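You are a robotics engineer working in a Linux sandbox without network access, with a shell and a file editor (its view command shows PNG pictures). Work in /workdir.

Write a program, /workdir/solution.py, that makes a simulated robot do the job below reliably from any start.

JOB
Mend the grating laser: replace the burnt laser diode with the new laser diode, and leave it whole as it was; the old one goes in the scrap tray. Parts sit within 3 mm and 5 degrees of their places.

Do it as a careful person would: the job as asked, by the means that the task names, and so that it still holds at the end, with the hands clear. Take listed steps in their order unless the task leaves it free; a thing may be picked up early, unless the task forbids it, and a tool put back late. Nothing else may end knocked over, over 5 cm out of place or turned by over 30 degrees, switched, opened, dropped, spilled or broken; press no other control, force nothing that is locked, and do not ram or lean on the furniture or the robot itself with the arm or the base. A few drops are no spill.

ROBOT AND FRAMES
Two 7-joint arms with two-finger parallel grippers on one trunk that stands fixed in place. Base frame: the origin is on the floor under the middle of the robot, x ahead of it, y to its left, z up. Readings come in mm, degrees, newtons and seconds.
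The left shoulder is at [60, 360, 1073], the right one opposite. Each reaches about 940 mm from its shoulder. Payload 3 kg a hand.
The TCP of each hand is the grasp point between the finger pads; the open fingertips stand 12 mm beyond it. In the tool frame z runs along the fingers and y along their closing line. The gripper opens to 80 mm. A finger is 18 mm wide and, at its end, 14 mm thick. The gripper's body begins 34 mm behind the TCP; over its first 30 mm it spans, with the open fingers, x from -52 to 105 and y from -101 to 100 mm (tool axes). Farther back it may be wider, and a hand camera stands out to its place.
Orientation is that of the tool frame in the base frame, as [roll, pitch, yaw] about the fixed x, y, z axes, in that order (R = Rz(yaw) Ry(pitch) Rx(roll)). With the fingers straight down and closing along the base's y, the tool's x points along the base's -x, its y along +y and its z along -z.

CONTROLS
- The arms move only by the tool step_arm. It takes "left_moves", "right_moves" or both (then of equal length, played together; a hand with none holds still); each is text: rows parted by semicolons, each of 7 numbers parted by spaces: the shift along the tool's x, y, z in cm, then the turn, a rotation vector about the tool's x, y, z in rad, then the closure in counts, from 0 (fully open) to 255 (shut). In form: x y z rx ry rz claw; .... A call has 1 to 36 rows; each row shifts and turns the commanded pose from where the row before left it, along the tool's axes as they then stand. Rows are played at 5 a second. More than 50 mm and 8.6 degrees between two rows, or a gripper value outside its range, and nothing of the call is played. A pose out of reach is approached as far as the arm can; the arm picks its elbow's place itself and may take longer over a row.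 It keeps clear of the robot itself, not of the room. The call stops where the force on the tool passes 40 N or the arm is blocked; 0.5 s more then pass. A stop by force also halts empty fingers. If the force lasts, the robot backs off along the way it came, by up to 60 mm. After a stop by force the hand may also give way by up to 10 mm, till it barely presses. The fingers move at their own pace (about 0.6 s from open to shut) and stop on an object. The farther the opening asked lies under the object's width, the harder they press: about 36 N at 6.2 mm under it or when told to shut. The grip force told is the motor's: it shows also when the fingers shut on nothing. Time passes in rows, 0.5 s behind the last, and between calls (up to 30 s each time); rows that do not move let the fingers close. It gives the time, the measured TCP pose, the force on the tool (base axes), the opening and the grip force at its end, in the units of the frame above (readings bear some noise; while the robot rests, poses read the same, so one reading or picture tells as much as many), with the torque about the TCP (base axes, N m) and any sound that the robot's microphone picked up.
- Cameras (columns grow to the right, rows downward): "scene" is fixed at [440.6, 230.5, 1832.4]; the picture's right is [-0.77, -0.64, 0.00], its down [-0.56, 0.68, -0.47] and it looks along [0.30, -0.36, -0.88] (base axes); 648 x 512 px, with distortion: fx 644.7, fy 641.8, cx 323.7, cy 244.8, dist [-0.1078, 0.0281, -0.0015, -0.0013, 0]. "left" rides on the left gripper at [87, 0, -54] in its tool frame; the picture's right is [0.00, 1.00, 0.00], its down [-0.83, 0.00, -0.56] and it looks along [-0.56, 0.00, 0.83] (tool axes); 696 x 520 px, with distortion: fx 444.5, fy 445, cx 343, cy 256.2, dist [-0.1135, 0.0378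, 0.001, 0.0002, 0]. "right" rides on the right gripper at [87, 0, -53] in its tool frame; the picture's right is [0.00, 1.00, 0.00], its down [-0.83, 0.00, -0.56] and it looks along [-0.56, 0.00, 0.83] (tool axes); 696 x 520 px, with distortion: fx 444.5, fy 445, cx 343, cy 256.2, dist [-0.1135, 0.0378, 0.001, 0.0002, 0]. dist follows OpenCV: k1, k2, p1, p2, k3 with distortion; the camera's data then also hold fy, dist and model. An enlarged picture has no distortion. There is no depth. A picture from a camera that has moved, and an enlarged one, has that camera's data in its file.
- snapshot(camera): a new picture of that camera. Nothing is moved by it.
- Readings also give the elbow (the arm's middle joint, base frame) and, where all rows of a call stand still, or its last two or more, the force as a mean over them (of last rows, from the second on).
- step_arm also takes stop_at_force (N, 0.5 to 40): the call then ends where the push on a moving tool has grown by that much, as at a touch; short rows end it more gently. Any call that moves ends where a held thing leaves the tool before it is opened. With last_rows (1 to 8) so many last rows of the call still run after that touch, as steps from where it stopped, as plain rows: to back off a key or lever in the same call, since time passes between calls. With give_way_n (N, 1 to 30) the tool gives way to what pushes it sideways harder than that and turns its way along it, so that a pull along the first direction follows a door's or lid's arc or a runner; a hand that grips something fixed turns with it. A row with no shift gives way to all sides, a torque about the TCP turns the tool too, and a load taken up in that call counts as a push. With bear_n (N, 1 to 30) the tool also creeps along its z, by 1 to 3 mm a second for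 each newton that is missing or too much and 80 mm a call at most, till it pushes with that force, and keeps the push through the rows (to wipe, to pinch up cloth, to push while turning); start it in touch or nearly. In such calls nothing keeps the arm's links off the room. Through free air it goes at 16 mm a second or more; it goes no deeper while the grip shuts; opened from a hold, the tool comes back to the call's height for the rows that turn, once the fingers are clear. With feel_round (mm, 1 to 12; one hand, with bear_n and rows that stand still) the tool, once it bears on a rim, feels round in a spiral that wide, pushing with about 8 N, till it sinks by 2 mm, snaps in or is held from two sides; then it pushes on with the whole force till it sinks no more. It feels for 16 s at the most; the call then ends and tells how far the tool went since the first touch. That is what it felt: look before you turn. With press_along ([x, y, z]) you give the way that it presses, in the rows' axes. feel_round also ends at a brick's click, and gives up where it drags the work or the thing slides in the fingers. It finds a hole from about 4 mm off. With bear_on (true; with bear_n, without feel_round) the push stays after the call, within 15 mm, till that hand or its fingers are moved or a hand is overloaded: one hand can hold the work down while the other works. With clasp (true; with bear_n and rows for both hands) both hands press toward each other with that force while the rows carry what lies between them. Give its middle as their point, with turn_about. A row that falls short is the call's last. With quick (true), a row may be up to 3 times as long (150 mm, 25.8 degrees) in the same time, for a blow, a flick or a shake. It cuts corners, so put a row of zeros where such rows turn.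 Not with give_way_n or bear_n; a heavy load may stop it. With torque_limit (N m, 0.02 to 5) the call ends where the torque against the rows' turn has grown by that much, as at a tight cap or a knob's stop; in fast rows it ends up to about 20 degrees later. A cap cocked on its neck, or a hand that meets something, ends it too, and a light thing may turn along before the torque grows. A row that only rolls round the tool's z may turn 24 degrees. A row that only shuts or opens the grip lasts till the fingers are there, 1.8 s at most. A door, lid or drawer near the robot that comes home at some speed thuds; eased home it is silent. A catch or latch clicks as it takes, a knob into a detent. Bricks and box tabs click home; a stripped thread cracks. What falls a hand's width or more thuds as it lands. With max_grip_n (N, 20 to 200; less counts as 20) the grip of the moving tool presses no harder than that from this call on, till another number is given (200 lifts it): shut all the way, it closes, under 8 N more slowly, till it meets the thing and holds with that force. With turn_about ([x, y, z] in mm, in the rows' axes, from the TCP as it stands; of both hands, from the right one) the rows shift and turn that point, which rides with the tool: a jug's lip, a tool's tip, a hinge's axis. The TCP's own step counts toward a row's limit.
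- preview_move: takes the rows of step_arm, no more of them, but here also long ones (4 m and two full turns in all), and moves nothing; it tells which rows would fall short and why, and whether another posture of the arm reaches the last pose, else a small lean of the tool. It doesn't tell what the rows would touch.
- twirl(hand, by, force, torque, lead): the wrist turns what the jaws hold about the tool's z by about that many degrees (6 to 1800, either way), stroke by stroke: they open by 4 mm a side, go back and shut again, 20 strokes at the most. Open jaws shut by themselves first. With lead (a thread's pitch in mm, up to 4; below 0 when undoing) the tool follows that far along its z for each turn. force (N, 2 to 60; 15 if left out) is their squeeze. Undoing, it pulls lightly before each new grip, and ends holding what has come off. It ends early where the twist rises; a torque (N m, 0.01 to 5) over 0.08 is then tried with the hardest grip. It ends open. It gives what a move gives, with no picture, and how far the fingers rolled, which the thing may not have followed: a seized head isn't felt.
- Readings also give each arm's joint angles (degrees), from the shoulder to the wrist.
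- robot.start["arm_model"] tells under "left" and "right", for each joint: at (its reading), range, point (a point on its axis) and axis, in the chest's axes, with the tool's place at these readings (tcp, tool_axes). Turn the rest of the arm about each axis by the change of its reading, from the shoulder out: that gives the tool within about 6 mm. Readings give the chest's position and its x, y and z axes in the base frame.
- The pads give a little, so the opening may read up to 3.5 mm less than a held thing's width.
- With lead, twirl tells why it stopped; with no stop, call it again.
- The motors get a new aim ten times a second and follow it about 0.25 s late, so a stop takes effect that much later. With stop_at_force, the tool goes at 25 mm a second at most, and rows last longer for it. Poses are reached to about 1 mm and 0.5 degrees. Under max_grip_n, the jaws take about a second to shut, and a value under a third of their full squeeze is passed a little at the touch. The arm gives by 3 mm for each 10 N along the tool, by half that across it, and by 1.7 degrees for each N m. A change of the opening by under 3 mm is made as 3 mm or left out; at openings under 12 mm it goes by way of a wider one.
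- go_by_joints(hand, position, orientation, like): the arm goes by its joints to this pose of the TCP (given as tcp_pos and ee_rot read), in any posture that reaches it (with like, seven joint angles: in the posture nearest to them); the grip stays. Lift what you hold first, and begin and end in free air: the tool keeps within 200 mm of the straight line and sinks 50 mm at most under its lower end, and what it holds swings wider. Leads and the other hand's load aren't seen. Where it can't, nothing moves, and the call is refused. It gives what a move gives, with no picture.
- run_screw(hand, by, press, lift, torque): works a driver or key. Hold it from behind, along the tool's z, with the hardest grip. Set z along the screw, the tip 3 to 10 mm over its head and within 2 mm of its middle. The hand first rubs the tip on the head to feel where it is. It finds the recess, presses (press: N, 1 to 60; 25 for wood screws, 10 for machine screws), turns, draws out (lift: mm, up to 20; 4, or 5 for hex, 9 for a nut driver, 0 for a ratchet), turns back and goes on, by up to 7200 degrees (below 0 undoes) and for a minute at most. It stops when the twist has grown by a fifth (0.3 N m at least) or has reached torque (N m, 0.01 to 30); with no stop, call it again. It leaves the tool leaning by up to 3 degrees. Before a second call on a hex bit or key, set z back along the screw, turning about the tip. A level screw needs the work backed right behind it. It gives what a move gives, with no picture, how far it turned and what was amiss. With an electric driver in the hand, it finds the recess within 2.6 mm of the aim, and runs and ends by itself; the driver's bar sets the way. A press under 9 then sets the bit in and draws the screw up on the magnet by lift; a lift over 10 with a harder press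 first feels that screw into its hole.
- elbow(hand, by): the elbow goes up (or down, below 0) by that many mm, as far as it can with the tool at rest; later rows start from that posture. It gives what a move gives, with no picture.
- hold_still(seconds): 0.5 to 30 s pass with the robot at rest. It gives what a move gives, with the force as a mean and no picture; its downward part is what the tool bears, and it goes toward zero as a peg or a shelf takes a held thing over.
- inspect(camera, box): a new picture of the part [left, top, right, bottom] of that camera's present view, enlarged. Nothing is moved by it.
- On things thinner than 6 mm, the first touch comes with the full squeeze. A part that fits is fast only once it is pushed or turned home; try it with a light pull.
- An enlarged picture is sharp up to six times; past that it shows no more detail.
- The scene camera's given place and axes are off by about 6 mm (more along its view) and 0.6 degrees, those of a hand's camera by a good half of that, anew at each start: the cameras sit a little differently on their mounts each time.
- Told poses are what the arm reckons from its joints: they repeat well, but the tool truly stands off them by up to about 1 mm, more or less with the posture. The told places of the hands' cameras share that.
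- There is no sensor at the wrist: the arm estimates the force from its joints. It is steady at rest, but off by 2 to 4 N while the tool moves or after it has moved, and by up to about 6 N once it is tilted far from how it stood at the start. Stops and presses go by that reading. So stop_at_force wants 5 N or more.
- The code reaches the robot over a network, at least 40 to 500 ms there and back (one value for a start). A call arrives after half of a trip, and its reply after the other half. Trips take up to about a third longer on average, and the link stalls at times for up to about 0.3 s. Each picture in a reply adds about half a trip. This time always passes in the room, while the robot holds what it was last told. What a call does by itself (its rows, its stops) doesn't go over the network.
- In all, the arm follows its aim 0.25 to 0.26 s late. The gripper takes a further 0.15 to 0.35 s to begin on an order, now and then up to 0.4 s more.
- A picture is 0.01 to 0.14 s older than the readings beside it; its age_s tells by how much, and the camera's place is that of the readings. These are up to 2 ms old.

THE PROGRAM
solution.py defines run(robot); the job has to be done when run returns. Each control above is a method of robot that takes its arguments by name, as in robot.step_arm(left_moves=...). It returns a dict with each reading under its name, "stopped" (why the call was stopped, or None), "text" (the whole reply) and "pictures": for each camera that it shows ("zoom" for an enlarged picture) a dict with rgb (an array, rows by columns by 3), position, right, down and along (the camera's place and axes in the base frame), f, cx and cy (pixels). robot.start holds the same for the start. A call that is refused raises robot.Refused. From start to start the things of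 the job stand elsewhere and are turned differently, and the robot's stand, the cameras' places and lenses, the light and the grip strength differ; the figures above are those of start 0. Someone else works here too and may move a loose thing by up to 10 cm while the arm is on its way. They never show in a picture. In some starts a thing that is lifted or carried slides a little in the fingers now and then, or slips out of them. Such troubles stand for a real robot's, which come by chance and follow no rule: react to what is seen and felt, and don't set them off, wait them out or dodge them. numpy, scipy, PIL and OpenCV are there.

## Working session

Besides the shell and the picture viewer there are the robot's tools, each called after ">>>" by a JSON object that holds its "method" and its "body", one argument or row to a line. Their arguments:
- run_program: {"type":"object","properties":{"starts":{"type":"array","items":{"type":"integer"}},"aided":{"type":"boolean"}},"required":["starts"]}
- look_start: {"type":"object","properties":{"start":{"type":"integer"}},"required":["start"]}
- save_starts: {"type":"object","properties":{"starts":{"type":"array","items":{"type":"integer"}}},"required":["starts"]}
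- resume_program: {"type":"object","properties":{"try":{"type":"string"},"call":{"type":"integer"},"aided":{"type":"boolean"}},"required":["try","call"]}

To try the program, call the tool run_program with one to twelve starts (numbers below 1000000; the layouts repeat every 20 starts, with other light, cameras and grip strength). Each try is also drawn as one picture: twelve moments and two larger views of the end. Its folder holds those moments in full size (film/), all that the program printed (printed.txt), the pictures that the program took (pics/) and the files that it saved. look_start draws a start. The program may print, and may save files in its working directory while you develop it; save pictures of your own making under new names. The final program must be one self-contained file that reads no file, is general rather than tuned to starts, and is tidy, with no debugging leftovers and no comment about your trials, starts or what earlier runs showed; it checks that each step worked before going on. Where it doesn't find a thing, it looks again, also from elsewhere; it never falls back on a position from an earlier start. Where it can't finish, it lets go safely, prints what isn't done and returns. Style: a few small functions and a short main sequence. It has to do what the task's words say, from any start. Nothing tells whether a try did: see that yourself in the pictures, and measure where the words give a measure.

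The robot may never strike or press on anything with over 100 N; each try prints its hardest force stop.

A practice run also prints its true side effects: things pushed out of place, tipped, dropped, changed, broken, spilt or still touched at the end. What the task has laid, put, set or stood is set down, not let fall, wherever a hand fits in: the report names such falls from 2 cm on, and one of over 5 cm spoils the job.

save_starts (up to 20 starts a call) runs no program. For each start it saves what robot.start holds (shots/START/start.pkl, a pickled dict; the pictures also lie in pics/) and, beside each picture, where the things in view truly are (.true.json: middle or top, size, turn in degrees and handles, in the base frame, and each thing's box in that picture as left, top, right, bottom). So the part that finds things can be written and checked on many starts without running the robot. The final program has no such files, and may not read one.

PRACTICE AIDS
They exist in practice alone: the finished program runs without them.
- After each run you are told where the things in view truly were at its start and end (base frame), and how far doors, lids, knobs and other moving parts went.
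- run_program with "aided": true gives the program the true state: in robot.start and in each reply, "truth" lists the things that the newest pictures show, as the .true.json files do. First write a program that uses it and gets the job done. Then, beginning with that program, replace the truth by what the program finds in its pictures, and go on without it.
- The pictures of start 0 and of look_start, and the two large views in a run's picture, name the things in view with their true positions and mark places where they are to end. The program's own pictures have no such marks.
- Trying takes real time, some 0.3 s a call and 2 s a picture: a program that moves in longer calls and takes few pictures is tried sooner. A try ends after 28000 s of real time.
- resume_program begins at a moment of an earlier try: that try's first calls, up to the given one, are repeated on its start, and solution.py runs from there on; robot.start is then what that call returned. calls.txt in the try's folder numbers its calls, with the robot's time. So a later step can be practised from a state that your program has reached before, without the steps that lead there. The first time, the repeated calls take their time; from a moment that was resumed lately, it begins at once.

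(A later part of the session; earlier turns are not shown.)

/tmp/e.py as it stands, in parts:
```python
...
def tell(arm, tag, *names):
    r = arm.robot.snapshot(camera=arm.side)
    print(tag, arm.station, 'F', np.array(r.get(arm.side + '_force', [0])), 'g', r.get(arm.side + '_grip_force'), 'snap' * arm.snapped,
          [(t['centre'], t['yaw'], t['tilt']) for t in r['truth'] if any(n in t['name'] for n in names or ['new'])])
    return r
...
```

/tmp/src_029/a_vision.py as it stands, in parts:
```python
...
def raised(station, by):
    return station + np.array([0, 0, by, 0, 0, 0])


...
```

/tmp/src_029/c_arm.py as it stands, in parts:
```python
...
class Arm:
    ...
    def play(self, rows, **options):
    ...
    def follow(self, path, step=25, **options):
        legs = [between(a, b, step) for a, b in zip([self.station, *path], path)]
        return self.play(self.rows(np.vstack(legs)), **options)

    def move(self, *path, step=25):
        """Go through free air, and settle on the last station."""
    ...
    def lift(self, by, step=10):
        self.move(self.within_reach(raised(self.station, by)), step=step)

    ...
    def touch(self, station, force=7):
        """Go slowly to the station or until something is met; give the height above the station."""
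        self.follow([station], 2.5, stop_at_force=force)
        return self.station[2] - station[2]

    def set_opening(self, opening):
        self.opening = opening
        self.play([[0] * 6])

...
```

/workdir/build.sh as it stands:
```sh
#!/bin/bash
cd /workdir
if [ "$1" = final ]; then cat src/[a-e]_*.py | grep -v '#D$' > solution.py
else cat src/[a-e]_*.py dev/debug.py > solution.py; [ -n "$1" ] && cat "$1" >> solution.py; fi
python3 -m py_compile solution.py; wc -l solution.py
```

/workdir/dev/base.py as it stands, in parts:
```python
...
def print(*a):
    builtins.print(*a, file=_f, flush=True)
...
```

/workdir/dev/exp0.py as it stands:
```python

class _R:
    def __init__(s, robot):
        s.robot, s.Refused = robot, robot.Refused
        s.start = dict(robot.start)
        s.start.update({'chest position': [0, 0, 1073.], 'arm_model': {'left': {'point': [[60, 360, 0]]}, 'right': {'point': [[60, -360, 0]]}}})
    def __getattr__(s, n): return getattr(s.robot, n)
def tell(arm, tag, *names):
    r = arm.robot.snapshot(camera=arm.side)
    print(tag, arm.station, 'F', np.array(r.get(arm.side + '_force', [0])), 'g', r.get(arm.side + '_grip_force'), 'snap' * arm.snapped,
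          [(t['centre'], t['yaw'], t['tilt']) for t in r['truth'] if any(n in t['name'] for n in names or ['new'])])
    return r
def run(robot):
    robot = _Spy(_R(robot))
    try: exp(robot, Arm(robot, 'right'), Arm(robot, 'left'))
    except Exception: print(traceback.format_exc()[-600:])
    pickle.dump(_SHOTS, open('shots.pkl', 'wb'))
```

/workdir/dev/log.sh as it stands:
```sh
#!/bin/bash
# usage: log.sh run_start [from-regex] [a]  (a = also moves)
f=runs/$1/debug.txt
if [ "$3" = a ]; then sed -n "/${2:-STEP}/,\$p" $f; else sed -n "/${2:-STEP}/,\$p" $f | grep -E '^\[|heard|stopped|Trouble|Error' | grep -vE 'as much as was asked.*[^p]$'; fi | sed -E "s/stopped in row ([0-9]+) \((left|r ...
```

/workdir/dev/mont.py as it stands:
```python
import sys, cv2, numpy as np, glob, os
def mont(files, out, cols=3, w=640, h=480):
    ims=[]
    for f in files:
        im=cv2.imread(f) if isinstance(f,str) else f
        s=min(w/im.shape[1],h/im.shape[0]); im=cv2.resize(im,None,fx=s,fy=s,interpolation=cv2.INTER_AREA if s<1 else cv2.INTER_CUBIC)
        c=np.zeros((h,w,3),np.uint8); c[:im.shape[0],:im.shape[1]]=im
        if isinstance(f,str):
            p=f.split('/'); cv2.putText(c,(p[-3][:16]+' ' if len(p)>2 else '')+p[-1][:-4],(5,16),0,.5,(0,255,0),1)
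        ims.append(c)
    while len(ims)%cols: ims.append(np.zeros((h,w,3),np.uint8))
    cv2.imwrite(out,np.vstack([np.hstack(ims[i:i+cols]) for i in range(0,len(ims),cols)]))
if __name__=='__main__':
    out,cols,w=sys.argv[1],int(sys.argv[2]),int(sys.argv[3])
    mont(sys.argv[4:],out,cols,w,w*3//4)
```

View /tmp/m.png

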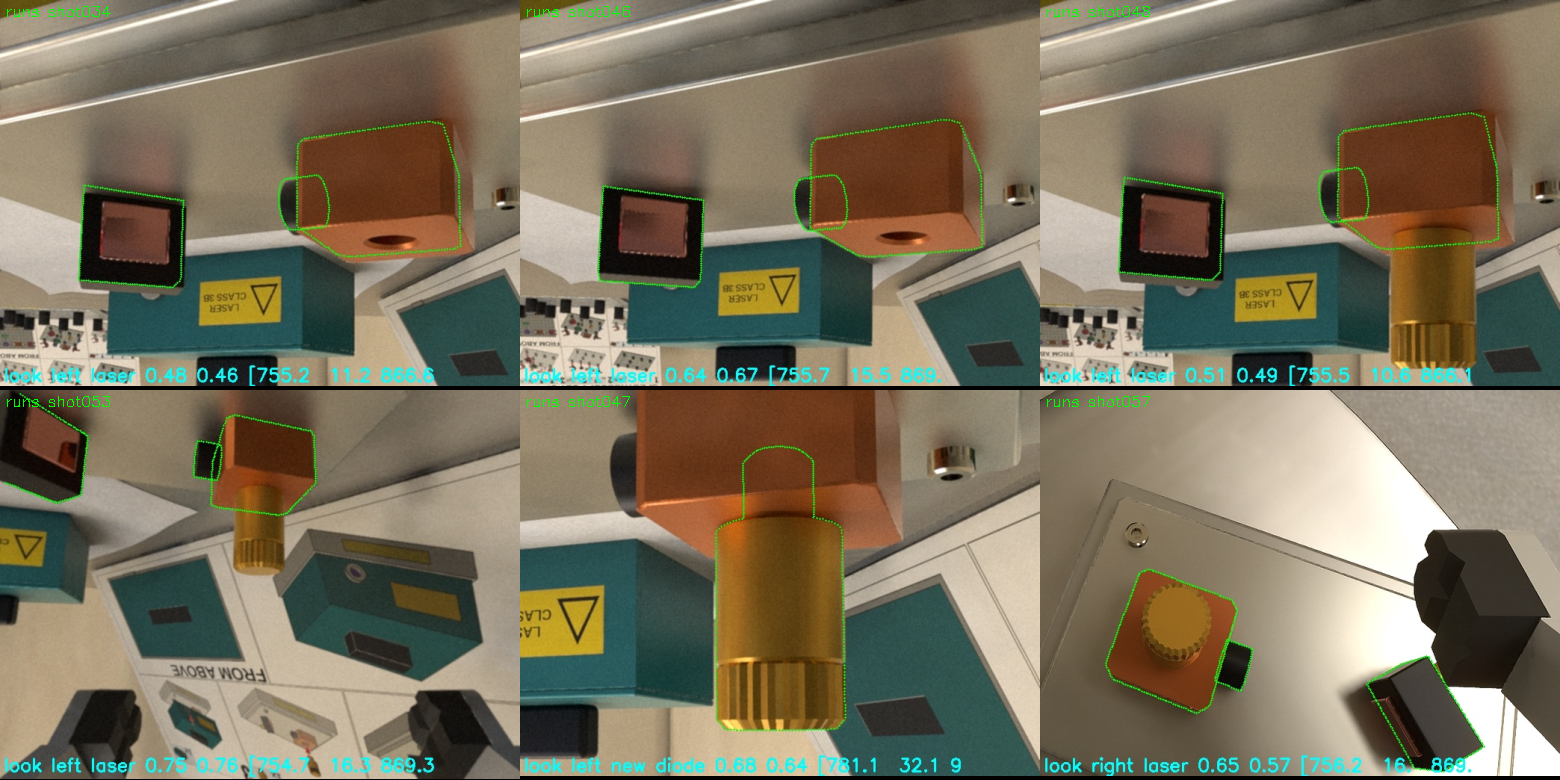

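```bash
cd /workdir && echo == 119; W=200 dev/log.sh 032_start119 "STEP fit_new" | sed -n '1,/STEP close/p' | grep -v "diode holder\|scrap tray" | cut -c1-190; echo == 113;  W=200 dev/log.sh 032_start113 "STEP fit_new" | grep -v "diode holder\|scrap tray" | head -32
```

```text
== 119
[86] STEP fit_new_diode 0 
[86] in socket new diode [-57.9 -113.3 -50.2] 
[92] look right laser 0.95 0.86 [773. 86.3 868.6] yaw -90.0 ERR [4. 2.3 -1.4] ty -90.0 s24
[94] look right new diode 0.53 0.99 [654.8 170.2 876.1] yaw 168.4 z [-0.98, 0.2, 0.0] ERR [2.7 3.2 -1.9] ty -102.0 tilt 90 s25
[99] look left new diode 1.00 0.96 [652.7 167.5 877.6] yaw 168.6 z [-0.98, 0.198, 0.0] ERR [0.6 0.5 -0.4] ty -102.0 tilt 90 s27
[101] way new diode left 10.7 [652.7 167.5 882.1 -11.4 -0. 0. ] 25 626 
[104] look left new diode 1.00 0.97 [651.8 167.4 878.5] yaw 168.4 z [-0.98, 0.201, 0.0] ERR [-0.3 0.4 0.5] ty -102.0 tilt 90 s29
[105] way new diode left 12.8 [651.8 167.4 883. -11.6 -0. 0. ] 25 631 
[109] take new diode short -0.2 width 15.0 
[110] carry new diode 12.8 [557.2 -39.3 882.6 24. -0. -0. ] 
 <111> l t 186.3 n 14 [622.7 103.5 920.3] [179.8 0.1 179.1] F [0. -2.7 2.9] w 0.0 J [46 24 -22 111 12 47 16] stopped in row 6 (left hand): the force on the tool passed its limit at 40 N (the
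[111] TROUBLE the new diode left the fingers 
[113] STEP fit_new_diode 1 
[113] in socket new diode [12.7 -150.8 -11.4] 
[116] look right laser 0.94 0.87 [772.6 85.9 869. ] yaw -90.0 ERR [3.6 1.9 -1. ] ty -90.0 s31
[117] look right new diode NOT SEEN s32
[118] look right new diode 0.65 0.99 [717.3 19.1 878.4] yaw -109.7 z [-0.336, -0.942, 0.001] ERR [0.9 -0.2 0.4] ty -19.0 tilt 90 s33
[119] look right laser 0.95 0.87 [773. 86.3 868.6] yaw -89.9 ERR [4. 2.3 -1.4] ty -90.0 s34
[123] look left new diode 1.00 0.95 [716.6 20. 878.7] yaw -109.2 z [-0.33, -0.944, -0.006] ERR [0.2 0.7 0.7] ty -19.0 tilt 90 s35
[124] look left laser 0.76 0.81 [770.2 85.6 870.5] yaw -89.9 ERR [1.2 1.6 0.5] ty -90.0 s36
[125] way new diode left 7.3 [712.5 8.7 883.1 -109.2 -0.3 1.2] 25 200 
[128] look left new diode 0.84 0.79 [716.7 18.9 878.4] yaw -109.1 z [-0.328, -0.945, 0.001] ERR [0.3 -0.3 0.4] ty -19.0 tilt 90 s37
[128] look left laser 0.83 0.80 [769.6 85. 871. ] yaw -89.7 ERR [0.6 1. 1. ] ty -90.0 s38
[129] way new diode left 9.4 [712.8 7.6 882.9 -109.1 0. -0.1] 25 189 
[133] take new diode short 0.6 width 15.0 
[134] carry new diode 13.4 [558. -52.1 883.5 -84. -0. 0. ] 
[137] grip new diode 0.97 [-0.3 -0.4 0.4] yaw 0.0 z [-0.054, -0.005, 0.999] ERR [-0. -0.6 0.4] ty 2.0 tilt 88 s39
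[139] lay new diode short 0.4 
[142] way new diode left 9.6 [557.3 -45.3 886.1 -84.1 -40. 0. ] 25 11 
[146] look left new diode 0.92 0.96 [558.5 -41.1 878.2] yaw -84.4 z [0.098, -0.995, 0.0] ERR [1. -1.1 0.2] ty 6.0 tilt 90 s40
[147] way new diode left 11.6 [559. -46.1 885.7 -84.4 -40. 0. ] 25 11 
[151] take new diode short 0.9 width 15.0 
[151] in socket new diode [155.2 -211.7 -51.5] 
[152] carry new diode 13.1 [763.3 120.5 934.7 -41.7 50. 0. ] 
[155] grip new diode 0.85 [-1.4 -0.2 -1.2] yaw -0.0 z [-0.013, -0.004, 1.0] ERR [-1.2 0.6 0.2] ty -9.0 tilt 1 s41
[157] look left laser 0.74 0.65 [769. 85.3 869.8] yaw -89.3 ERR [-0. 1.3 -0.2] ty -90.0 s42
[159] sink new diode short 7.4 [0.5 -0.9 7.4 0.1 0.2 0.1] 
 <161> l t 279.9 n 8 [763.3 119.6 934.8] [179.9 50.3 138.2] F [-3.6 -1.9 27.2] w 15.0 J [8 35 15 99 89 10 -109] {'bear_n': 27} heard: snap
[161] pushed True [-0.3 -0.3 0. -0.8 1. 0.4] 
[166] look left new diode 0.75 0.64 [769.8 114. 928.9] yaw -44.9 ERR [0.8 -0. -0.1] ty -9.0 tilt 3 s43
[167] look left laser 0.60 0.50 [768.9 85.2 870.1] yaw -89.2 ERR [-0.1 1.2 0.1] ty -90.0 s44
[167] in socket new diode [1.2 1.3 0.1] 
[167] STEP close_laser 0 
== 113
[87] STEP fit_new_diode 0 
[87] in socket new diode [-19.1 -147. -51.1] 
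[93] look right laser 0.94 0.89 [763. 72.1 867.9] yaw -89.8 ERR [2. 1.1 -2.1] ty -90.0 s25
[95] look right new diode 0.68 0.98 [613. 121.5 875.8] yaw -126.8 z [-0.599, -0.801, 0.0] ERR [1. 1.5 -2.2] ty -37.0 tilt 90 s26
[101] look left new diode 1.00 1.00 [611.3 119.3 878. ] yaw -126.3 z [-0.592, -0.806, 0.0] ERR [-0.7 -0.7 -0. ] ty -37.0 tilt 90 s29
[104] way new diode left 4.1 [618.4 119.4 882.5 -44.3 -0. 0. ] 44 216 
[107] look left new diode 0.97 0.91 [611.2 120.1 878. ] yaw -126.2 z [-0.59, -0.807, 0.0] ERR [-0.9 0.2 0. ] ty -37.0 tilt 90 s32
[110] way new diode left 6.5 [618.2 120.2 882.5 -44.2 -0. 0. ] 44 216 
[114] take new diode short -0.1 width 34.6 
[115] carry new diode 12.4 [657.4 -73.2 881.7 -42. -0. 0. ] 
[118] grip new diode 0.97 [0.1 -0.1 -0.3] yaw 0.3 z [-0.013, 0.124, 0.992] ERR [-0.6 -0.3 -0. ] ty -35.0 tilt 90 s35
[118] carry new diode 12.9 [657.3 -74.3 881.8 -49.1 -0.4 0.7] 
[121] grip new diode 0.97 [-0.1 0. 0.1] yaw 0.4 z [-0.003, -0.0, 1.0] ERR [-0.6 0. 0. ] ty -42.0 tilt 90 s36
[123] lay new diode short 2.1 
[126] way new diode left 9.8 [647.1 -78.4 886.8 -131.7 -40. 0. ] 25 11 
[130] look left new diode 0.99 0.95 [648.4 -74.6 877.9] yaw -129.8 z [-0.639, -0.769, 0.0] ERR [-1.4 0.2 -0.1] ty -40.0 tilt 90 s37
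[131] way new diode left 11.7 [645.2 -78.4 885.3 -129.8 -40. 0. ] 25 11 
[135] take new diode short 0.8 width 14.9 
[135] in socket new diode [176.2 -115.2 -48.7] 
[136] carry new diode 13.2 [761.2 110. 932.3 -77.8 50. 0. ] 
 <137> l t 255.6 n 22 [697.1 5.3 946.6] [180. 0.4 73.6] F [-0.5 -0.2 -0.2] w 0.0 J [30 40 -2 79 2 61 -78] stopped in row 10 (left hand): the held thing left the tool; the commanded pose is now the mea
[137] TROUBLE the new diode left the fingers 
[139] STEP fit_new_diode 1 
[139] in socket new diode [97.4 -66.5 10.1] 
[142] look right laser 0.95 0.88 [763.5 72.4 867.5] yaw -89.7 ERR [2.5 1.4 -2.5] ty -90.0 s38
[144] look right new diode 0.70 0.95 [670.2 -48.7 882.5] yaw -146.0 z [-0.82, -0.551, 0.156] ERR [4.3 3.1 -6.3] ty -104.0 tilt 178 s39
[145] way new diode left 10.3 [667.1 -50.8 890.5 -145.7 -37. 0.5] 25 5 
[149] look left new diode 1.00 1.00 [668.2 -48.5 882.4] yaw -12.4 z [-0.089, -0.037, -0.995] ERR [-1.4 0.7 -0.6] ty -104.0 tilt 178 s40
[155] look right new diode 0.97 0.82 [669.4 -48.1 882. ] yaw -12.4 z [-0.014, 0.026, -1.0] ERR [-0.5 0.8 -1. ] ty -104.0 tilt 178 s41
[155] TROUBLE the new diode is out of reach 
[156] STEP fit_new_diode 2 
[156] in socket new diode [150. -94.7 -44.2] 
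```

```bash
cd /workdir && echo == 117; W=200 dev/log.sh 032_start117 "STEP scrap" | sed -n '1,/STEP close/p' | cut -c1-170 | grep -v "look.*laser"; echo == 109; W=200 dev/log.sh 032_start109 "STEP fit_new" | sed -n '1,/fit_new_diode 1/p' | cut -c1-190
```

```text
== 117
[54] STEP scrap_burnt_diode 0 
[56] look right scrap tray 0.82 0.84 [592.7 -31. 866.5] yaw 90.1 ERR [1.7 4. -3.5] ty -90.0 s18
[56] in socket burnt diode [0. 0. 0.] 
[60] look right burnt diode 0.60 0.73 [756.9 16.3 928.9] yaw -99.8 ERR [-0.1 0.3 -0.1] ty -99.0 s20
[61] in socket burnt diode [1.3 -0.9 1.2] 
[65] way burnt diode left 3.1 [756.6 23.8 933.9 -87.8 50. 0. ] 25 88 
[69] look left burnt diode 0.68 0.61 [756.7 17.1 928.1] yaw -94.8 ERR [-0.3 1.1 -0.9] ty -99.0 s22
[72] way burnt diode left 5.9 [757.3 24.4 933.1 -94.8 44. 0. ] 25 89 
[76] take burnt diode short 0.1 width 14.8 
[80] hold right 9.2 [728.4 -17.8 913.6 61.3 30. 0. ] short 2.0 
 <82> l t 151.2 n 15 [758.9 25. 963.2] [-179.7 44.2 85.4] F [1.8 0.3 0.2] w 14.8 J [16 45 2 75 49 61 -102] heard: pop
[88] carry burnt diode 6.0 [587.8 -31.6 885.8 -173.9 -46. 0. ] 
[91] grip burnt diode 0.89 [0.3 0.8 1.5] yaw 0.0 z [-0.003, 0.007, 1.0] ERR [-1.1 -0.5 0.9] ty 93.0 tilt 90 s24
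[93] look left scrap tray 0.85 0.82 [590.2 -35.9 871.2] yaw 90.1 ERR [-0.8 -0.9 1.2] ty -90.0 s25
[95] lay burnt diode short 0.1 
[99] look left scrap tray 0.78 0.79 [590. -35.8 871.3] yaw 90.1 ERR [-1. -0.8 1.3] ty -90.0 s26
[101] look left burnt diode 0.94 0.72 [589.8 -40.2 882.7] yaw 5.6 z [0.995, 0.098, -0.0] ERR [-11.2 -1.7 0.7] ty 96.0 tilt 90 s27
[101] STEP fit_new_diode 0 
[101] in socket new diode [6.4 -189.7 -48.6] 
[109] look right new diode 0.62 0.94 [569.1 39.6 878.3] yaw -66.7 z [0.396, -0.918, 0.0] ERR [0.1 0.2 0.3] ty 23.0 tilt 90 s29
[110] look right diode holder 0.86 0.86 [609. 67.4 870.5] yaw 87.9 ERR [-0. 0.4 0.5] ty -92.0 s30
[111] look right scrap tray 0.66 0.70 [591.6 -32.8 868.8] yaw 89.9 ERR [0.6 2.2 -1.2] ty -90.0 s31
[115] look left new diode 0.99 0.97 [567.8 40. 878.1] yaw -66.6 z [0.396, -0.918, 0.0] ERR [-1.2 0.6 0.1] ty 23.0 tilt 90 s32
[116] look left diode holder 0.98 0.97 [607.6 68.2 870.2] yaw 87.8 ERR [-1.4 1.2 0.2] ty -92.0 s33
[117] look left scrap tray 0.67 0.55 [591.8 -37.1 867.2] yaw 90.1 ERR [0.8 -2.1 -2.8] ty -90.0 s34
[118] way new diode left 4.6 [569.5 28.1 882.6 -81.6 -0. 0. ] 25 149 
[121] look left new diode 0.96 0.93 [569.1 39.7 878.1] yaw -66.6 z [0.396, -0.918, 0.0] ERR [0.1 0.3 0.1] ty 23.0 tilt 90 s35
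[122] look left diode holder 0.96 0.98 [609. 68.1 870.5] yaw 87.9 ERR [0. 1.1 0.5] ty -92.0 s36
[123] look left scrap tray 0.80 0.91 [591.1 -36.7 869.4] yaw 89.8 ERR [0.1 -1.7 -0.6] ty -90.0 s37
[124] way new diode left 6.8 [570.8 27.9 882.6 -81.6 -0. 0. ] 25 114 
[128] take new diode short -0.2 width 14.4 
[129] carry new diode 13.5 [565.6 191.2 883.8 -96. -0. 0. ] 
[132] grip new diode 0.91 [-0.5 0.3 -2.2] yaw -0.0 z [-0.005, -0.027, 1.0] ERR [0.2 0.8 1. ] ty -2.0 tilt 89 s38
[134] lay new diode short -0.8 
[137] way new diode left 7.3 [564.9 198.4 886.2 -110.9 -40. 0. ] 25 5 
[141] look left new diode 0.95 0.97 [565.4 202.3 878.7] yaw -96.0 z [-0.104, -0.995, 0.0] ERR [-0.1 -0.7 0.7] ty 174.0 tilt 90 s39
[142] way new diode left 9.7 [564.9 197.4 886.2 -96. -40. 0. ] 25 5 
[146] take new diode short 0.4 width 14.8 
[146] in socket new diode [-153. -219.1 -48.9] 
[147] carry new diode 13.1 [756.5 25. 932.8 -74.8 50. 0. ] 
[150] grip new diode 0.69 [-0.4 0. -1.6] yaw 0.0 z [0.001, 0.007, 1.0] ERR [-0.1 1.7 -0.9] ty 114.0 s40
[154] sink new diode short 5.6 [-0.1 -0.5 5.6 0.1 0.2 -0. ] 
 <156> l t 284.7 n 8 [754.9 23.3 934.5] [178.6 51. 104.4] F [-6. 2. 27.4] w 14.8 J [-3 44 32 92 49 28 -100] {'bear_n': 27} heard: snap
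[156] pushed True [0.5 0.2 0.2 -0.7 1. 0.8] 
[161] look left new diode 0.68 0.67 [757.1 14.6 928. ] yaw -69.0 ERR [0.1 -0.4 -1. ] ty 114.0 tilt 3 s42
[162] in socket new diode [1.2 0.7 0.3] 
[162] STEP close_laser 0 
== 109
[82] STEP fit_new_diode 0 
[82] in socket new diode [-105.3 -75.5 -48.1] 
[87] look right laser 0.95 0.95 [779. 13.8 870.6] yaw -94.3 ERR [4. 1.8 0.6] ty -94.0 s25
[89] look right new diode 0.47 0.99 [707.7 154. 879.8] yaw -54.3 z [0.583, -0.813, 0.0] ERR [4.8 3. 1.8] ty 37.0 tilt 89 s26
[93] look left new diode 0.99 1.00 [702.5 151.1 878.5] yaw -53.8 z [0.59, -0.807, 0.0] ERR [-0.5 0.2 0.5] ty 37.0 tilt 89 s27
[94] way new diode left 9.5 [702.5 151.1 883. -53.8 -0. 0. ] 25 418 
[97] look left new diode 1.00 1.00 [702.8 151.4 878.3] yaw -53.9 z [0.589, -0.808, 0.0] ERR [-0.1 0.5 0.3] ty 37.0 tilt 89 s28
[98] way new diode left 11.5 [702.8 151.4 882.8 -53.9 -0. 0. ] 25 415 
[102] take new diode short -0.5 width 0.0 
[104] TROUBLE the fingers missed the new diode 
[106] STEP fit_new_diode 1 
```

```bash
cd /workdir && P=runs/032_start117 && ls $P/pics | grep -v json | grep -v zoom | tr '\n' ' '; W=200 dev/log.sh 032_start117 "STEP fit_new" a | sed -n '/^\[124\]/,/^\[150\]/p' | cut -c1-150; python3 - <<'EOF'
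import cv2
im=cv2.imread('/workdir/runs/032_start117/film.png'); cv2.imwrite('/tmp/m.png', im[600:])
EOF
```

```text
000_left.png 000_right.png 000_scene.png 004_right.png 005_left.png 006_right.png 011_right.png 016_left.png 017_right.png 023_right.png 031_right.png 039_right.png 045_right.png 052_right.png 057_right.png 067_right.png 070_right.png 072_right.png 074_right.png 086_left.png 114_left.png 116_left.png 123_left.png 126_left.png 133_right.png 135_right.png 142_left.png 149_left.png 161_left.png 171_left.png 181_left.png 183_left.png 193_left.png 200_right.png 202_right.png 207_right.png 212_right.png 222_right.png 228_right.png [124] way new diode left 6.8 [570.8 27.9 882.6 -81.6 -0. 0. ] 25 114 
 <125> l t 231.1 n 1 [569.3 27.7 943.5] [-179.9 -0.3 98.5] F [0.5 0.9 1.3] w 25.3 J [30 19 4 113 -2 48 -47] 
 <126> l t 232.6 n 4 [570.9 28.4 906.5] [179.7 0.1 98.5] F [1.5 1.1 -0.6] w 25.3 J [30 22 4 114 -2 43 -47] 
 <127> l t 235.3 n 10 [571.1 28.2 882.4] [-179.8 0. 98.4] F [1.5 -0.9 -0.2] w 25.3 J [29 25 4 114 -2 41 -47] sf7 
 <128> l t 236.6 n 1 [571.1 28.2 882.4] [-179.8 0. 98.4] F [1.3 -0.8 0.1] w 14.4 J [29 25 4 114 -2 41 -47] 
[128] take new diode short -0.2 width 14.4 
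 <129> l t 238.3 n 5 [570.9 28.3 902.6] [-179.8 0. 98.4] F [1. -0.6 -2.2] w 14.4 J [29 23 4 114 -2 43 -47] 
[129] carry new diode 13.5 [565.6 191.2 883.8 -96. -0. 0. ] 
 <130> l t 241.2 n 11 [566.7 191.1 912.9] [-180. 0.3 83.7] F [1.8 1.1 -0.7] w 14.4 J [16 11 2 130 0 39 -78] 
[132] grip new diode 0.91 [-0.5 0.3 -2.2] yaw -0.0 z [-0.005, -0.027, 1.0] ERR [0.2 0.8 1. ] ty -2.0 tilt 89 s38
 <133> l t 245.1 n 3 [565.1 188.8 906.4] [179.9 -0.7 85.6] F [1.8 0.1 -0.8] w 14.4 J [17 12 2 130 -2 38 -74] 
 <134> l t 248.3 n 14 [565.3 189.2 882.5] [-179.8 -0.2 85.6] F [0.7 0.2 -0.7] w 14.4 J [19 15 -1 131 0 35 -76] sf6 TOUCH12 
[134] lay new diode short -0.8 
 <135> l t 249.6 n 1 [565.2 189.1 882.5] [-179.8 -0.2 85.6] F [0.3 0.1 -0.8] w 23.4 J [19 14 0 131 0 35 -76] 
 <136> l t 251.7 n 7 [565.1 189.1 927.6] [-179.8 -0.2 85.6] F [1.6 0.2 -1.1] w 23.4 J [19 9 0 130 0 41 -75] 
[137] way new diode left 7.3 [564.9 198.4 886.2 -110.9 -40. 0. ] 25 5 
 <138> l t 253.3 n 3 [565.1 189.1 927.5] [-179.8 -0.2 85.6] F [1.5 0.4 -0.9] w 23.4 J [19 9 0 130 0 41 -75] 
 <139> l t 257.2 n 12 [565. 198.2 945.9] [179.9 -40.2 68.9] F [-0.7 0.7 -0.2] w 80.0 J [31 12 -3 126 -48 59 -51] 
[141] look left new diode 0.95 0.97 [565.4 202.3 878.7] yaw -96.0 z [-0.104, -0.995, 0.0] ERR [-0.1 -0.7 0.7] ty 174.0 tilt 90 s39
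[142] way new diode left 9.7 [564.9 197.4 886.2 -96. -40. 0. ] 25 5 
 <143> l t 261.4 n 1 [565. 198.2 945.9] [179.9 -40.2 68.9] F [-0.7 0.6 0.1] w 25.1 J [31 12 -3 126 -48 59 -51] 
 <144> l t 263.3 n 6 [564.8 197.5 910.2] [180. -39.8 84.1] F [-0.6 1.8 0.9] w 25.1 J [31 19 -3 119 -40 65 -43] 
 <145> l t 266.0 n 10 [564.4 197.2 886.6] [180. -39.8 84.1] F [-1.3 0.4 0.6] w 25.1 J [31 22 -3 119 -40 63 -41] sf7 
 <146> l t 267.3 n 1 [564.5 197.2 886.4] [180. -39.8 84.1] F [-1.4 0.4 0.7] w 14.8 J [31 22 -3 119 -40 63 -41] 
[146] take new diode short 0.4 width 14.8 
[146] in socket new diode [-153. -219.1 -48.9] 
 <147> l t 269.0 n 5 [564.5 197.4 906.9] [180. -39.8 84.1] F [-0.5 2.4 -1.2] w 14.8 J [31 20 -2 119 -40 65 -42] 
[147] carry new diode 13.1 [756.5 25. 932.8 -74.8 50. 0. ] 
 <148> l t 273.8 n 20 [757. 24.7 976.9] [179.8 49.8 105.1] F [-0.5 0.4 -0.9] w 14.8 J [-2 40 29 91 46 32 -94] 
[150] grip new diode 0.69 [-0.4 0. -1.6] yaw 0.0 z [0.001, 0.007, 1.0] ERR [-0.1 1.7 -0.9] ty 114.0 s40
```

View /tmp/m.png

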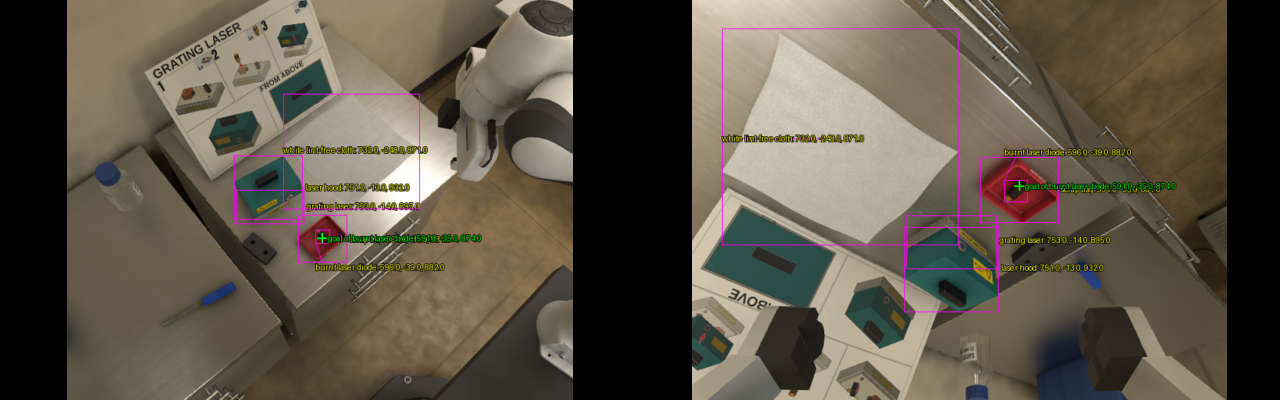

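```bash
cd /workdir && P=runs/032_start117 && python3 dev/mont.py /tmp/m.png 4 390 $P/pics/149_left.png $P/pics/161_left.png $P/pics/171_left.png $P/pics/181_left.png $P/pics/200_right.png $P/film/08*.png $P/film/09*.png $P/film/10*.png; W=200 dev/log.sh 032_start119 "STEP fit_new" a | sed -n '/^\[105\]/,/^\[113\]/p' | cut -c1-420; grep '<111>' runs/032_start119/debug.txt | cut -c100-600
```

```text
[105] way new diode left 12.8 [651.8 167.4 883. -11.6 -0. 0. ] 25 631 
 <106> l t 177.9 n 1 [652.1 167.4 942.8] [179.9 -0.1 168.5] F [-0.7 -0.6 -0.3] w 25.5 J [40 23 -24 110 12 50 -1] 
 <107> l t 179.3 n 4 [652. 167.3 906.7] [179.9 0.2 168.5] F [0.1 0.1 -0.3] w 25.5 J [39 26 -23 111 14 46 -2] 
 <108> l t 181.8 n 10 [652.1 167. 882.8] [179.9 0.2 168.5] F [1.5 -1.5 0.4] w 25.5 J [39 28 -22 111 15 43 -3] sf7 
 <109> l t 183.0 n 1 [652.2 167. 882.9] [179.9 -0.3 168.5] F [1.8 -1.3 0.6] w 15.0 J [38 29 -22 110 15 44 -3] 
[109] take new diode short -0.2 width 15.0 
 <110> l t 184.6 n 5 [652.4 167.4 902.7] [179.9 -0.3 168.5] F [1. -0.3 -1.4] w 13.6 J [39 27 -22 110 14 46 -2] 
[110] carry new diode 12.8 [557.2 -39.3 882.6 24. -0. -0. ] 
 <111> l t 186.3 n 14 [622.7 103.5 920.3] [179.8 0.1 179.1] F [0. -2.7 2.9] w 0.0 J [46 24 -22 111 12 47 16] stopped in row 6 (left hand): the force on the tool passed its limit at 40 N (the readings 
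[111] TROUBLE the new diode left the fingers 
 <112> l t 187.5 n 3 [623.1 104.7 920.5] [179.9 0.1 179.1] F [1.1 -1.4 2.4] w 0.0 J [46 24 -22 111 12 47 16] 
 <113> l t 191.9 n 19 [511.3 313.7 1198.9] [179.9 7.8 138. ] F [0.1 -1.8 -0.2] w 79.9 J [41 -28 -30 125 -10 72 -27] 
[113] STEP fit_new_diode 1 
4 -22 111  12  47  16]  stopped in row 6 (left hand): the force on the tool passed its limit at 40 N (the readings are from after the stop); the commanded pose is now the measured one
```

View /tmp/m.png

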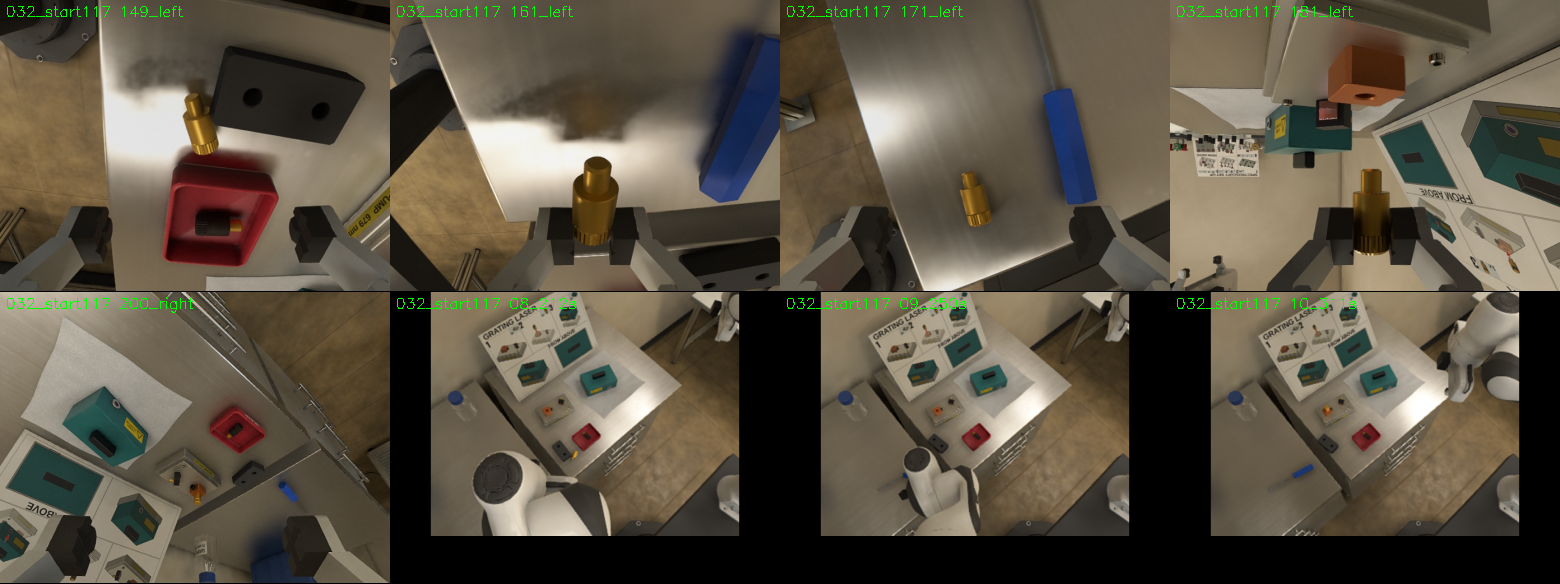

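```bash
cd /workdir && cat > /tmp/e1.py <<'EOF'
def exp(robot, r, l):
    l.opening = 25
    tell(l, 'start', 'holder', 'new')
    st = np.array([570.8, 27.9, 882.6, -81.6, 0, 0])
    l.move(raised(st, 45), raised(st, 24)); tell(l, 'down', 'holder', 'new')
    l.touch(st); tell(l, 'touch', 'holder', 'new')
    l.set_opening(0); tell(l, 'shut', 'holder', 'new')
    l.lift(20); tell(l, 'lift', 'holder', 'new')
EOF
cat dev/exp0.py /tmp/e1.py > /tmp/e.py; ./build.sh /tmp/e.py; sed -n 122,132p runs/032_start117/calls.txt
```

```text
1269 solution.py
122 227.5 s inspect
123 228.5 s inspect
124 229.6 s preview_move
125 231.1 s step_arm
126 232.6 s step_arm
127 235.3 s step_arm
128 236.6 s step_arm
129 238.3 s step_arm
130 241.2 s step_arm
131 241.4 s snapshot
132 241.7 s inspect
```

>>> {"method": "resume_program", "body": {
  "try": "032_start117",
  "call": 125,
  "aided": true
}}

```text
start 117: the program ran to its end; ended at 240 s after 9 calls; force stops 0; side effects: ecdl diode is still touched; picture: runs/033_start117/film.png
truly, at the start (base frame, mm): grating laser middle [752.0, -14.0, 895.0], turned -99.0 degrees; laser hood middle [751.0, -14.0, 932.0], turned -99.0 degrees; new laser diode middle [567.0, 44.0, 878.0], turned 23.0 degrees; ecdl scrap top [591.0, -35.0, 874.0], turned -90.0 degrees; ball driver middle [647.0, 263.0, 881.0], turned 80.0 degrees; diode holder middle [609.0, 67.0, 879.0], turned -92.0 degrees; white lint-free cloth middle [732.0, -248.0, 871.0], its own corners [[615.0, -379.0, 874.0], [854.0, -367.0, 871.0], [844.0, -125.0, 871.0], [605.0, -137.0, 871.0]], 100% lying open; scrap tray middle [591.0, -35.0, 881.0], turned -90.0 degrees; cap middle [970.0, 250.0, 999.0], turned 0.0 degrees; top optics cabinet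 drawer middle [732.0, 450.0, 744.0], slid to 0.0 (shut 0.0, open 445.0); lab bottle middle [970.0, 250.0, 938.0], turned 0.0 degrees
truly, at the end (base frame, mm): grating laser middle [753.0, -14.0, 895.0], turned -99.0 degrees; laser hood middle [736.0, -224.0, 909.0], turned -108.0 degrees; new laser diode middle [569.0, 46.0, 898.0], turned 20.0 degrees; burnt laser diode middle [596.0, -39.0, 882.0], turned 96.0 degrees; ecdl scrap top [591.0, -35.0, 874.0], turned -90.0 degrees; scrap tray middle [591.0, -35.0, 881.0], turned -90.0 degrees; diode holder middle [646.0, 79.0, 879.0], turned -81.0 degrees; ball driver middle [647.0, 263.0, 881.0], turned 80.0 degrees; top tool cabinet drawer middle [732.0, -190.0, 744.0], slid to 0.0 (shut 0.0, open 445.0); white lint-free cloth middle [732.0, -248.0, 870.0], its own corners [[615.0, -379.0, 874.0], [854.0, -367.0, 871.0], [844.0, -125.0, 871.0], [605.0, -137.0, 871.0]], 100% lying open; second tool cabinet drawer middle [732.0, -190.0, 609.0], slid to 0.0 (shut 0.0, open 445.0); laser leaflet middle [972.0, -141.0, 1003.0], turned -91.0 degrees
truly, parts that move: top optics cabinet drawer slides from 0 (shut) to 445 (open) mm: 0 at the start, 0 to 0 on the way, 0 at the end; top tool cabinet drawer slides from 0 (shut) to 445 (open) mm: 0 at the start, 0 to 0 on the way, 0 at the end; second tool cabinet drawer slides from 0 (shut) to 445 (open) mm: 0 at the start, 0 to 0 on the way, 0 at the end
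start [569.3  27.9 943.6 -81.5  -0.3  -0.1] F [0] g None  [([567.0, 44.0, 878.0], 23.0, 90), ([609.0, 67.0, 879.0], -92.0, 0)]
down [570.9  27.8 906.1 -81.5   0.1   0.3] F [0] g None  [([567.0, 44.0, 878.0], 23.0, 90), ([609.0, 67.0, 879.0], -92.0, 0)]
touch [571.1  27.6 883.5 -81.6  -0.   -0.2] F [0] g None  [([567.0, 44.0, 878.0], 23.0, 90), ([609.0, 67.0, 879.0], -92.0, 0)]
shut [571.2  27.7 883.6 -81.6  -0.   -0.2] F [0] g None  [([569.0, 46.0, 878.0], 20.0, 88), ([646.0, 79.0, 879.0], -81.0, 0)]
lift [571.   28.  903.5 -81.6  -0.   -0.2] F [0] g None  [([569.0, 46.0, 898.0], 20.0, 88), ([646.0, 79.0, 879.0], -81.0, 0)]
```

```bash
cd /workdir && cat > /tmp/e1.py <<'EOF'
def exp(robot, r, l):
    l.opening = 25
    st = np.array([570.8, 27.9, 882.6, -81.6, 0, 0])
    l.move(raised(st, 45), raised(st, 24))
    l.touch(st); tell(l, 'touch', 'holder', 'new')
    l.opening = 0
    x = l.play([[0] * 6], max_grip_n=60); print(x['t'], x['left_grip_width'], x['left_grip_force'])
    tell(l, 'shut', 'holder', 'new')
    x = l.play([[0] * 6], max_grip_n=200); print(x['t'], x['left_grip_width'], x['left_grip_force'])
    l.lift(20); tell(l, 'lift', 'holder', 'new')
EOF
cat dev/exp0.py /tmp/e1.py > /tmp/e.py; ./build.sh /tmp/e.py
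```

```text
1271 solution.py
```

>>> {"method": "resume_program", "body": {
  "try": "032_start117",
  "call": 125,
  "aided": true
}}

```text
start 117: the program ran to its end; ended at 240 s after 7 calls; force stops 0; side effects: none; picture: runs/034_start117/film.png
truly, at the start (base frame, mm): grating laser middle [752.0, -14.0, 895.0], turned -99.0 degrees; laser hood middle [751.0, -14.0, 932.0], turned -99.0 degrees; new laser diode middle [567.0, 44.0, 878.0], turned 23.0 degrees; ecdl scrap top [591.0, -35.0, 874.0], turned -90.0 degrees; ball driver middle [647.0, 263.0, 881.0], turned 80.0 degrees; diode holder middle [609.0, 67.0, 879.0], turned -92.0 degrees; white lint-free cloth middle [732.0, -248.0, 871.0], its own corners [[615.0, -379.0, 874.0], [854.0, -367.0, 871.0], [844.0, -125.0, 871.0], [605.0, -137.0, 871.0]], 100% lying open; scrap tray middle [591.0, -35.0, 881.0], turned -90.0 degrees; cap middle [970.0, 250.0, 999.0], turned 0.0 degrees; top optics cabinet drawer middle [732.0, 450.0, 744.0], slid to 0.0 (shut 0.0, open 445.0); lab bottle middle [970.0, 250.0, 938.0], turned 0.0 degrees
truly, at the end (base frame, mm): grating laser middle [753.0, -14.0, 895.0], turned -99.0 degrees; laser hood middle [736.0, -224.0, 909.0], turned -108.0 degrees; new laser diode middle [569.0, 44.0, 878.0], turned 8.0 degrees; burnt laser diode middle [596.0, -39.0, 882.0], turned 96.0 degrees; ecdl scrap top [591.0, -35.0, 874.0], turned -90.0 degrees; scrap tray middle [591.0, -35.0, 881.0], turned -90.0 degrees; diode holder middle [624.0, 71.0, 879.0], turned -83.0 degrees; ball driver middle [647.0, 263.0, 881.0], turned 80.0 degrees; top tool cabinet drawer middle [732.0, -190.0, 744.0], slid to 0.0 (shut 0.0, open 445.0);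 white lint-free cloth middle [732.0, -248.0, 870.0], its own corners [[615.0, -379.0, 874.0], [854.0, -367.0, 871.0], [844.0, -125.0, 871.0], [605.0, -137.0, 871.0]], 100% lying open; second tool cabinet drawer middle [732.0, -190.0, 609.0], slid to 0.0 (shut 0.0, open 445.0); laser leaflet middle [972.0, -141.0, 1003.0], turned -91.0 degrees
truly, parts that move: top optics cabinet drawer slides from 0 (shut) to 445 (open) mm: 0 at the start, 0 to 0 on the way, 0 at the end; top tool cabinet drawer slides from 0 (shut) to 445 (open) mm: 0 at the start, 0 to 0 on the way, 0 at the end; second tool cabinet drawer slides from 0 (shut) to 445 (open) mm: 0 at the start, 0 to 0 on the way, 0 at the end
touch [570.5  27.3 883.6 -81.6  -0.   -0.2] F [0] g None  [([567.0, 44.0, 878.0], 23.0, 90), ([609.0, 67.0, 879.0], -92.0, 0)]
236.9 14.4 43.1
shut [570.5  27.4 883.6 -81.6  -0.   -0.2] F [0] g None  [([568.0, 45.0, 878.0], 14.0, 90), ([624.0, 71.0, 879.0], -83.0, 0)]
238.1 14.4 42.9
^^^^^^^^^^^^^^^^^^^^^^^^^
  File "solution.py", line 1271, in exp
    l.lift(20); tell(l, 'lift', 'holder', 'new')
    ~~~~~~^^^^
  File "solution.py", line 461, in lift
    self.move(self.within_reach(raised(self.station, by)), step=step)
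    ~~~~~~~~~^^^^^^^^^^^^^^^^^^^^^^^^^^^^^^^^^^^^^^^^^^^^^^^^^^^^^^^^
  File "solution.py", line 451, in move
    raise Trouble(f'the {self.side} hand did not get through: {stopped or "out of reach"}')
<run_path>.Trouble: the left hand did not get through: stopped in row 4 (left hand): the held thing left the tool; the commanded pose is now the measured one
```

```bash
cd /workdir && cat > /tmp/e1.py <<'EOF'
def exp(robot, r, l):
    l.opening = 25
    st = np.array([570.8, 27.9, 882.6, -81.6, 0, 0])
    l.move(raised(st, 45), raised(st, 24))
    l.touch(st); tell(l, 'touch', 'holder', 'new')
    for o in (21.8, 18.6, 15.4, 0):
        l.opening = o
        x = l.play([[0] * 6]); print(x['t'], x['left_grip_width'], x['left_grip_force'])
        tell(l, 'shut', 'holder', 'new')
    l.lift(20); tell(l, 'lift', 'holder', 'new')
EOF
cat dev/exp0.py /tmp/e1.py > /tmp/e.py; ./build.sh /tmp/e.py
```

```text
1271 solution.py
```

>>> {"method": "resume_program", "body": {
  "try": "032_start117",
  "call": 125,
  "aided": true
}}

```text
start 117: the program ran to its end; ended at 244 s after 13 calls; force stops 0; side effects: ecdl diode is still touched; picture: runs/035_start117/film.png
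truly, at the start (base frame, mm): grating laser middle [752.0, -14.0, 895.0], turned -99.0 degrees; laser hood middle [751.0, -14.0, 932.0], turned -99.0 degrees; new laser diode middle [567.0, 44.0, 878.0], turned 23.0 degrees; ecdl scrap top [591.0, -35.0, 874.0], turned -90.0 degrees; ball driver middle [647.0, 263.0, 881.0], turned 80.0 degrees; diode holder middle [609.0, 67.0, 879.0], turned -92.0 degrees; white lint-free cloth middle [732.0, -248.0, 871.0], its own corners [[615.0, -379.0, 874.0], [854.0, -367.0, 871.0], [844.0, -125.0, 871.0], [605.0, -137.0, 871.0]], 100% lying open; scrap tray middle [591.0, -35.0, 881.0], turned -90.0 degrees; cap middle [970.0, 250.0, 999.0], turned 0.0 degrees; top optics cabinet drawer middle [732.0, 450.0, 744.0], slid to 0.0 (shut 0.0, open 445.0); lab bottle middle [970.0, 250.0, 938.0], turned 0.0 degrees
truly, at the end (base frame, mm): grating laser middle [753.0, -14.0, 895.0], turned -99.0 degrees; laser hood middle [736.0, -224.0, 909.0], turned -108.0 degrees; new laser diode middle [568.0, 44.0, 898.0], turned -170.0 degrees; burnt laser diode middle [596.0, -39.0, 882.0], turned 96.0 degrees; ecdl scrap top [591.0, -35.0, 874.0], turned -90.0 degrees; diode holder middle [612.0, 68.0, 879.0], turned -91.0 degrees; scrap tray middle [591.0, -35.0, 881.0], turned -90.0 degrees; ball driver middle [647.0, 263.0, 881.0], turned 80.0 degrees; top tool cabinet drawer middle [732.0, -190.0, 744.0], slid to 0.0 (shut 0.0, open 445.0); white lint-free cloth middle [732.0, -248.0, 870.0], its own corners [[615.0, -379.0, 874.0], [854.0, -367.0, 871.0], [844.0, -125.0, 871.0], [605.0, -137.0, 871.0]], 100% lying open; second tool cabinet drawer middle [732.0, -190.0, 609.0], slid to 0.0 (shut 0.0, open 445.0); laser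 leaflet middle [972.0, -141.0, 1003.0], turned -91.0 degrees
truly, parts that move: top optics cabinet drawer slides from 0 (shut) to 445 (open) mm: 0 at the start, 0 to 0 on the way, 0 at the end; top tool cabinet drawer slides from 0 (shut) to 445 (open) mm: 0 at the start, 0 to 0 on the way, 0 at the end; second tool cabinet drawer slides from 0 (shut) to 445 (open) mm: 0 at the start, 0 to 0 on the way, 0 at the end
touch [570.   27.8 883.  -81.6  -0.   -0.2] F [0] g None  [([567.0, 44.0, 878.0], 23.0, 90), ([609.0, 67.0, 879.0], -92.0, 0)]
237.1 22.2 0.0
shut [570.1  28.1 883.2 -81.6  -0.   -0.2] F [0] g None  [([567.0, 44.0, 878.0], 23.0, 90), ([609.0, 67.0, 879.0], -92.0, 0)]
238.8 18.2 0.0
shut [570.1  28.1 883.2 -81.6  -0.   -0.2] F [0] g None  [([566.0, 43.0, 878.0], -160.0, 90), ([609.0, 67.0, 879.0], -92.0, 0)]
240.4 15.8 2.8
shut [570.1  28.1 883.2 -81.6  -0.   -0.2] F [0] g None  [([568.0, 44.0, 878.0], -169.0, 90), ([612.0, 68.0, 879.0], -91.0, 0)]
242.1 14.8 39.4
shut [570.1  28.1 883.2 -81.6  -0.   -0.2] F [0] g None  [([568.0, 44.0, 878.0], -170.0, 90), ([612.0, 68.0, 879.0], -91.0, 0)]
lift [570.8  27.4 903.3 -81.6  -0.   -0.2] F [0] g None  [([568.0, 44.0, 898.0], -170.0, 90), ([612.0, 68.0, 879.0], -91.0, 0)]
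```

```bash
cd /workdir && cat > /tmp/e1.py <<'EOF'
def exp(robot, r, l):
    l.opening = 0
    print(robot.start['left_grip_width'], robot.start['left_grip_force'])
    tell(l, 'now', 'holder', 'new')
    x = robot.hold_still(seconds=.5); print(x['left_grip_width'], x['left_grip_force'])
    tell(l, 'now', 'holder', 'new')
    x = l.follow([raised(l.station, 15)]); print(x['left_grip_width'], x['left_grip_force'], x['stopped'])
    tell(l, 'now', 'holder', 'new')
EOF
cat dev/exp0.py /tmp/e1.py > /tmp/e.py; ./build.sh /tmp/e.py
```

```text
1269 solution.py
```

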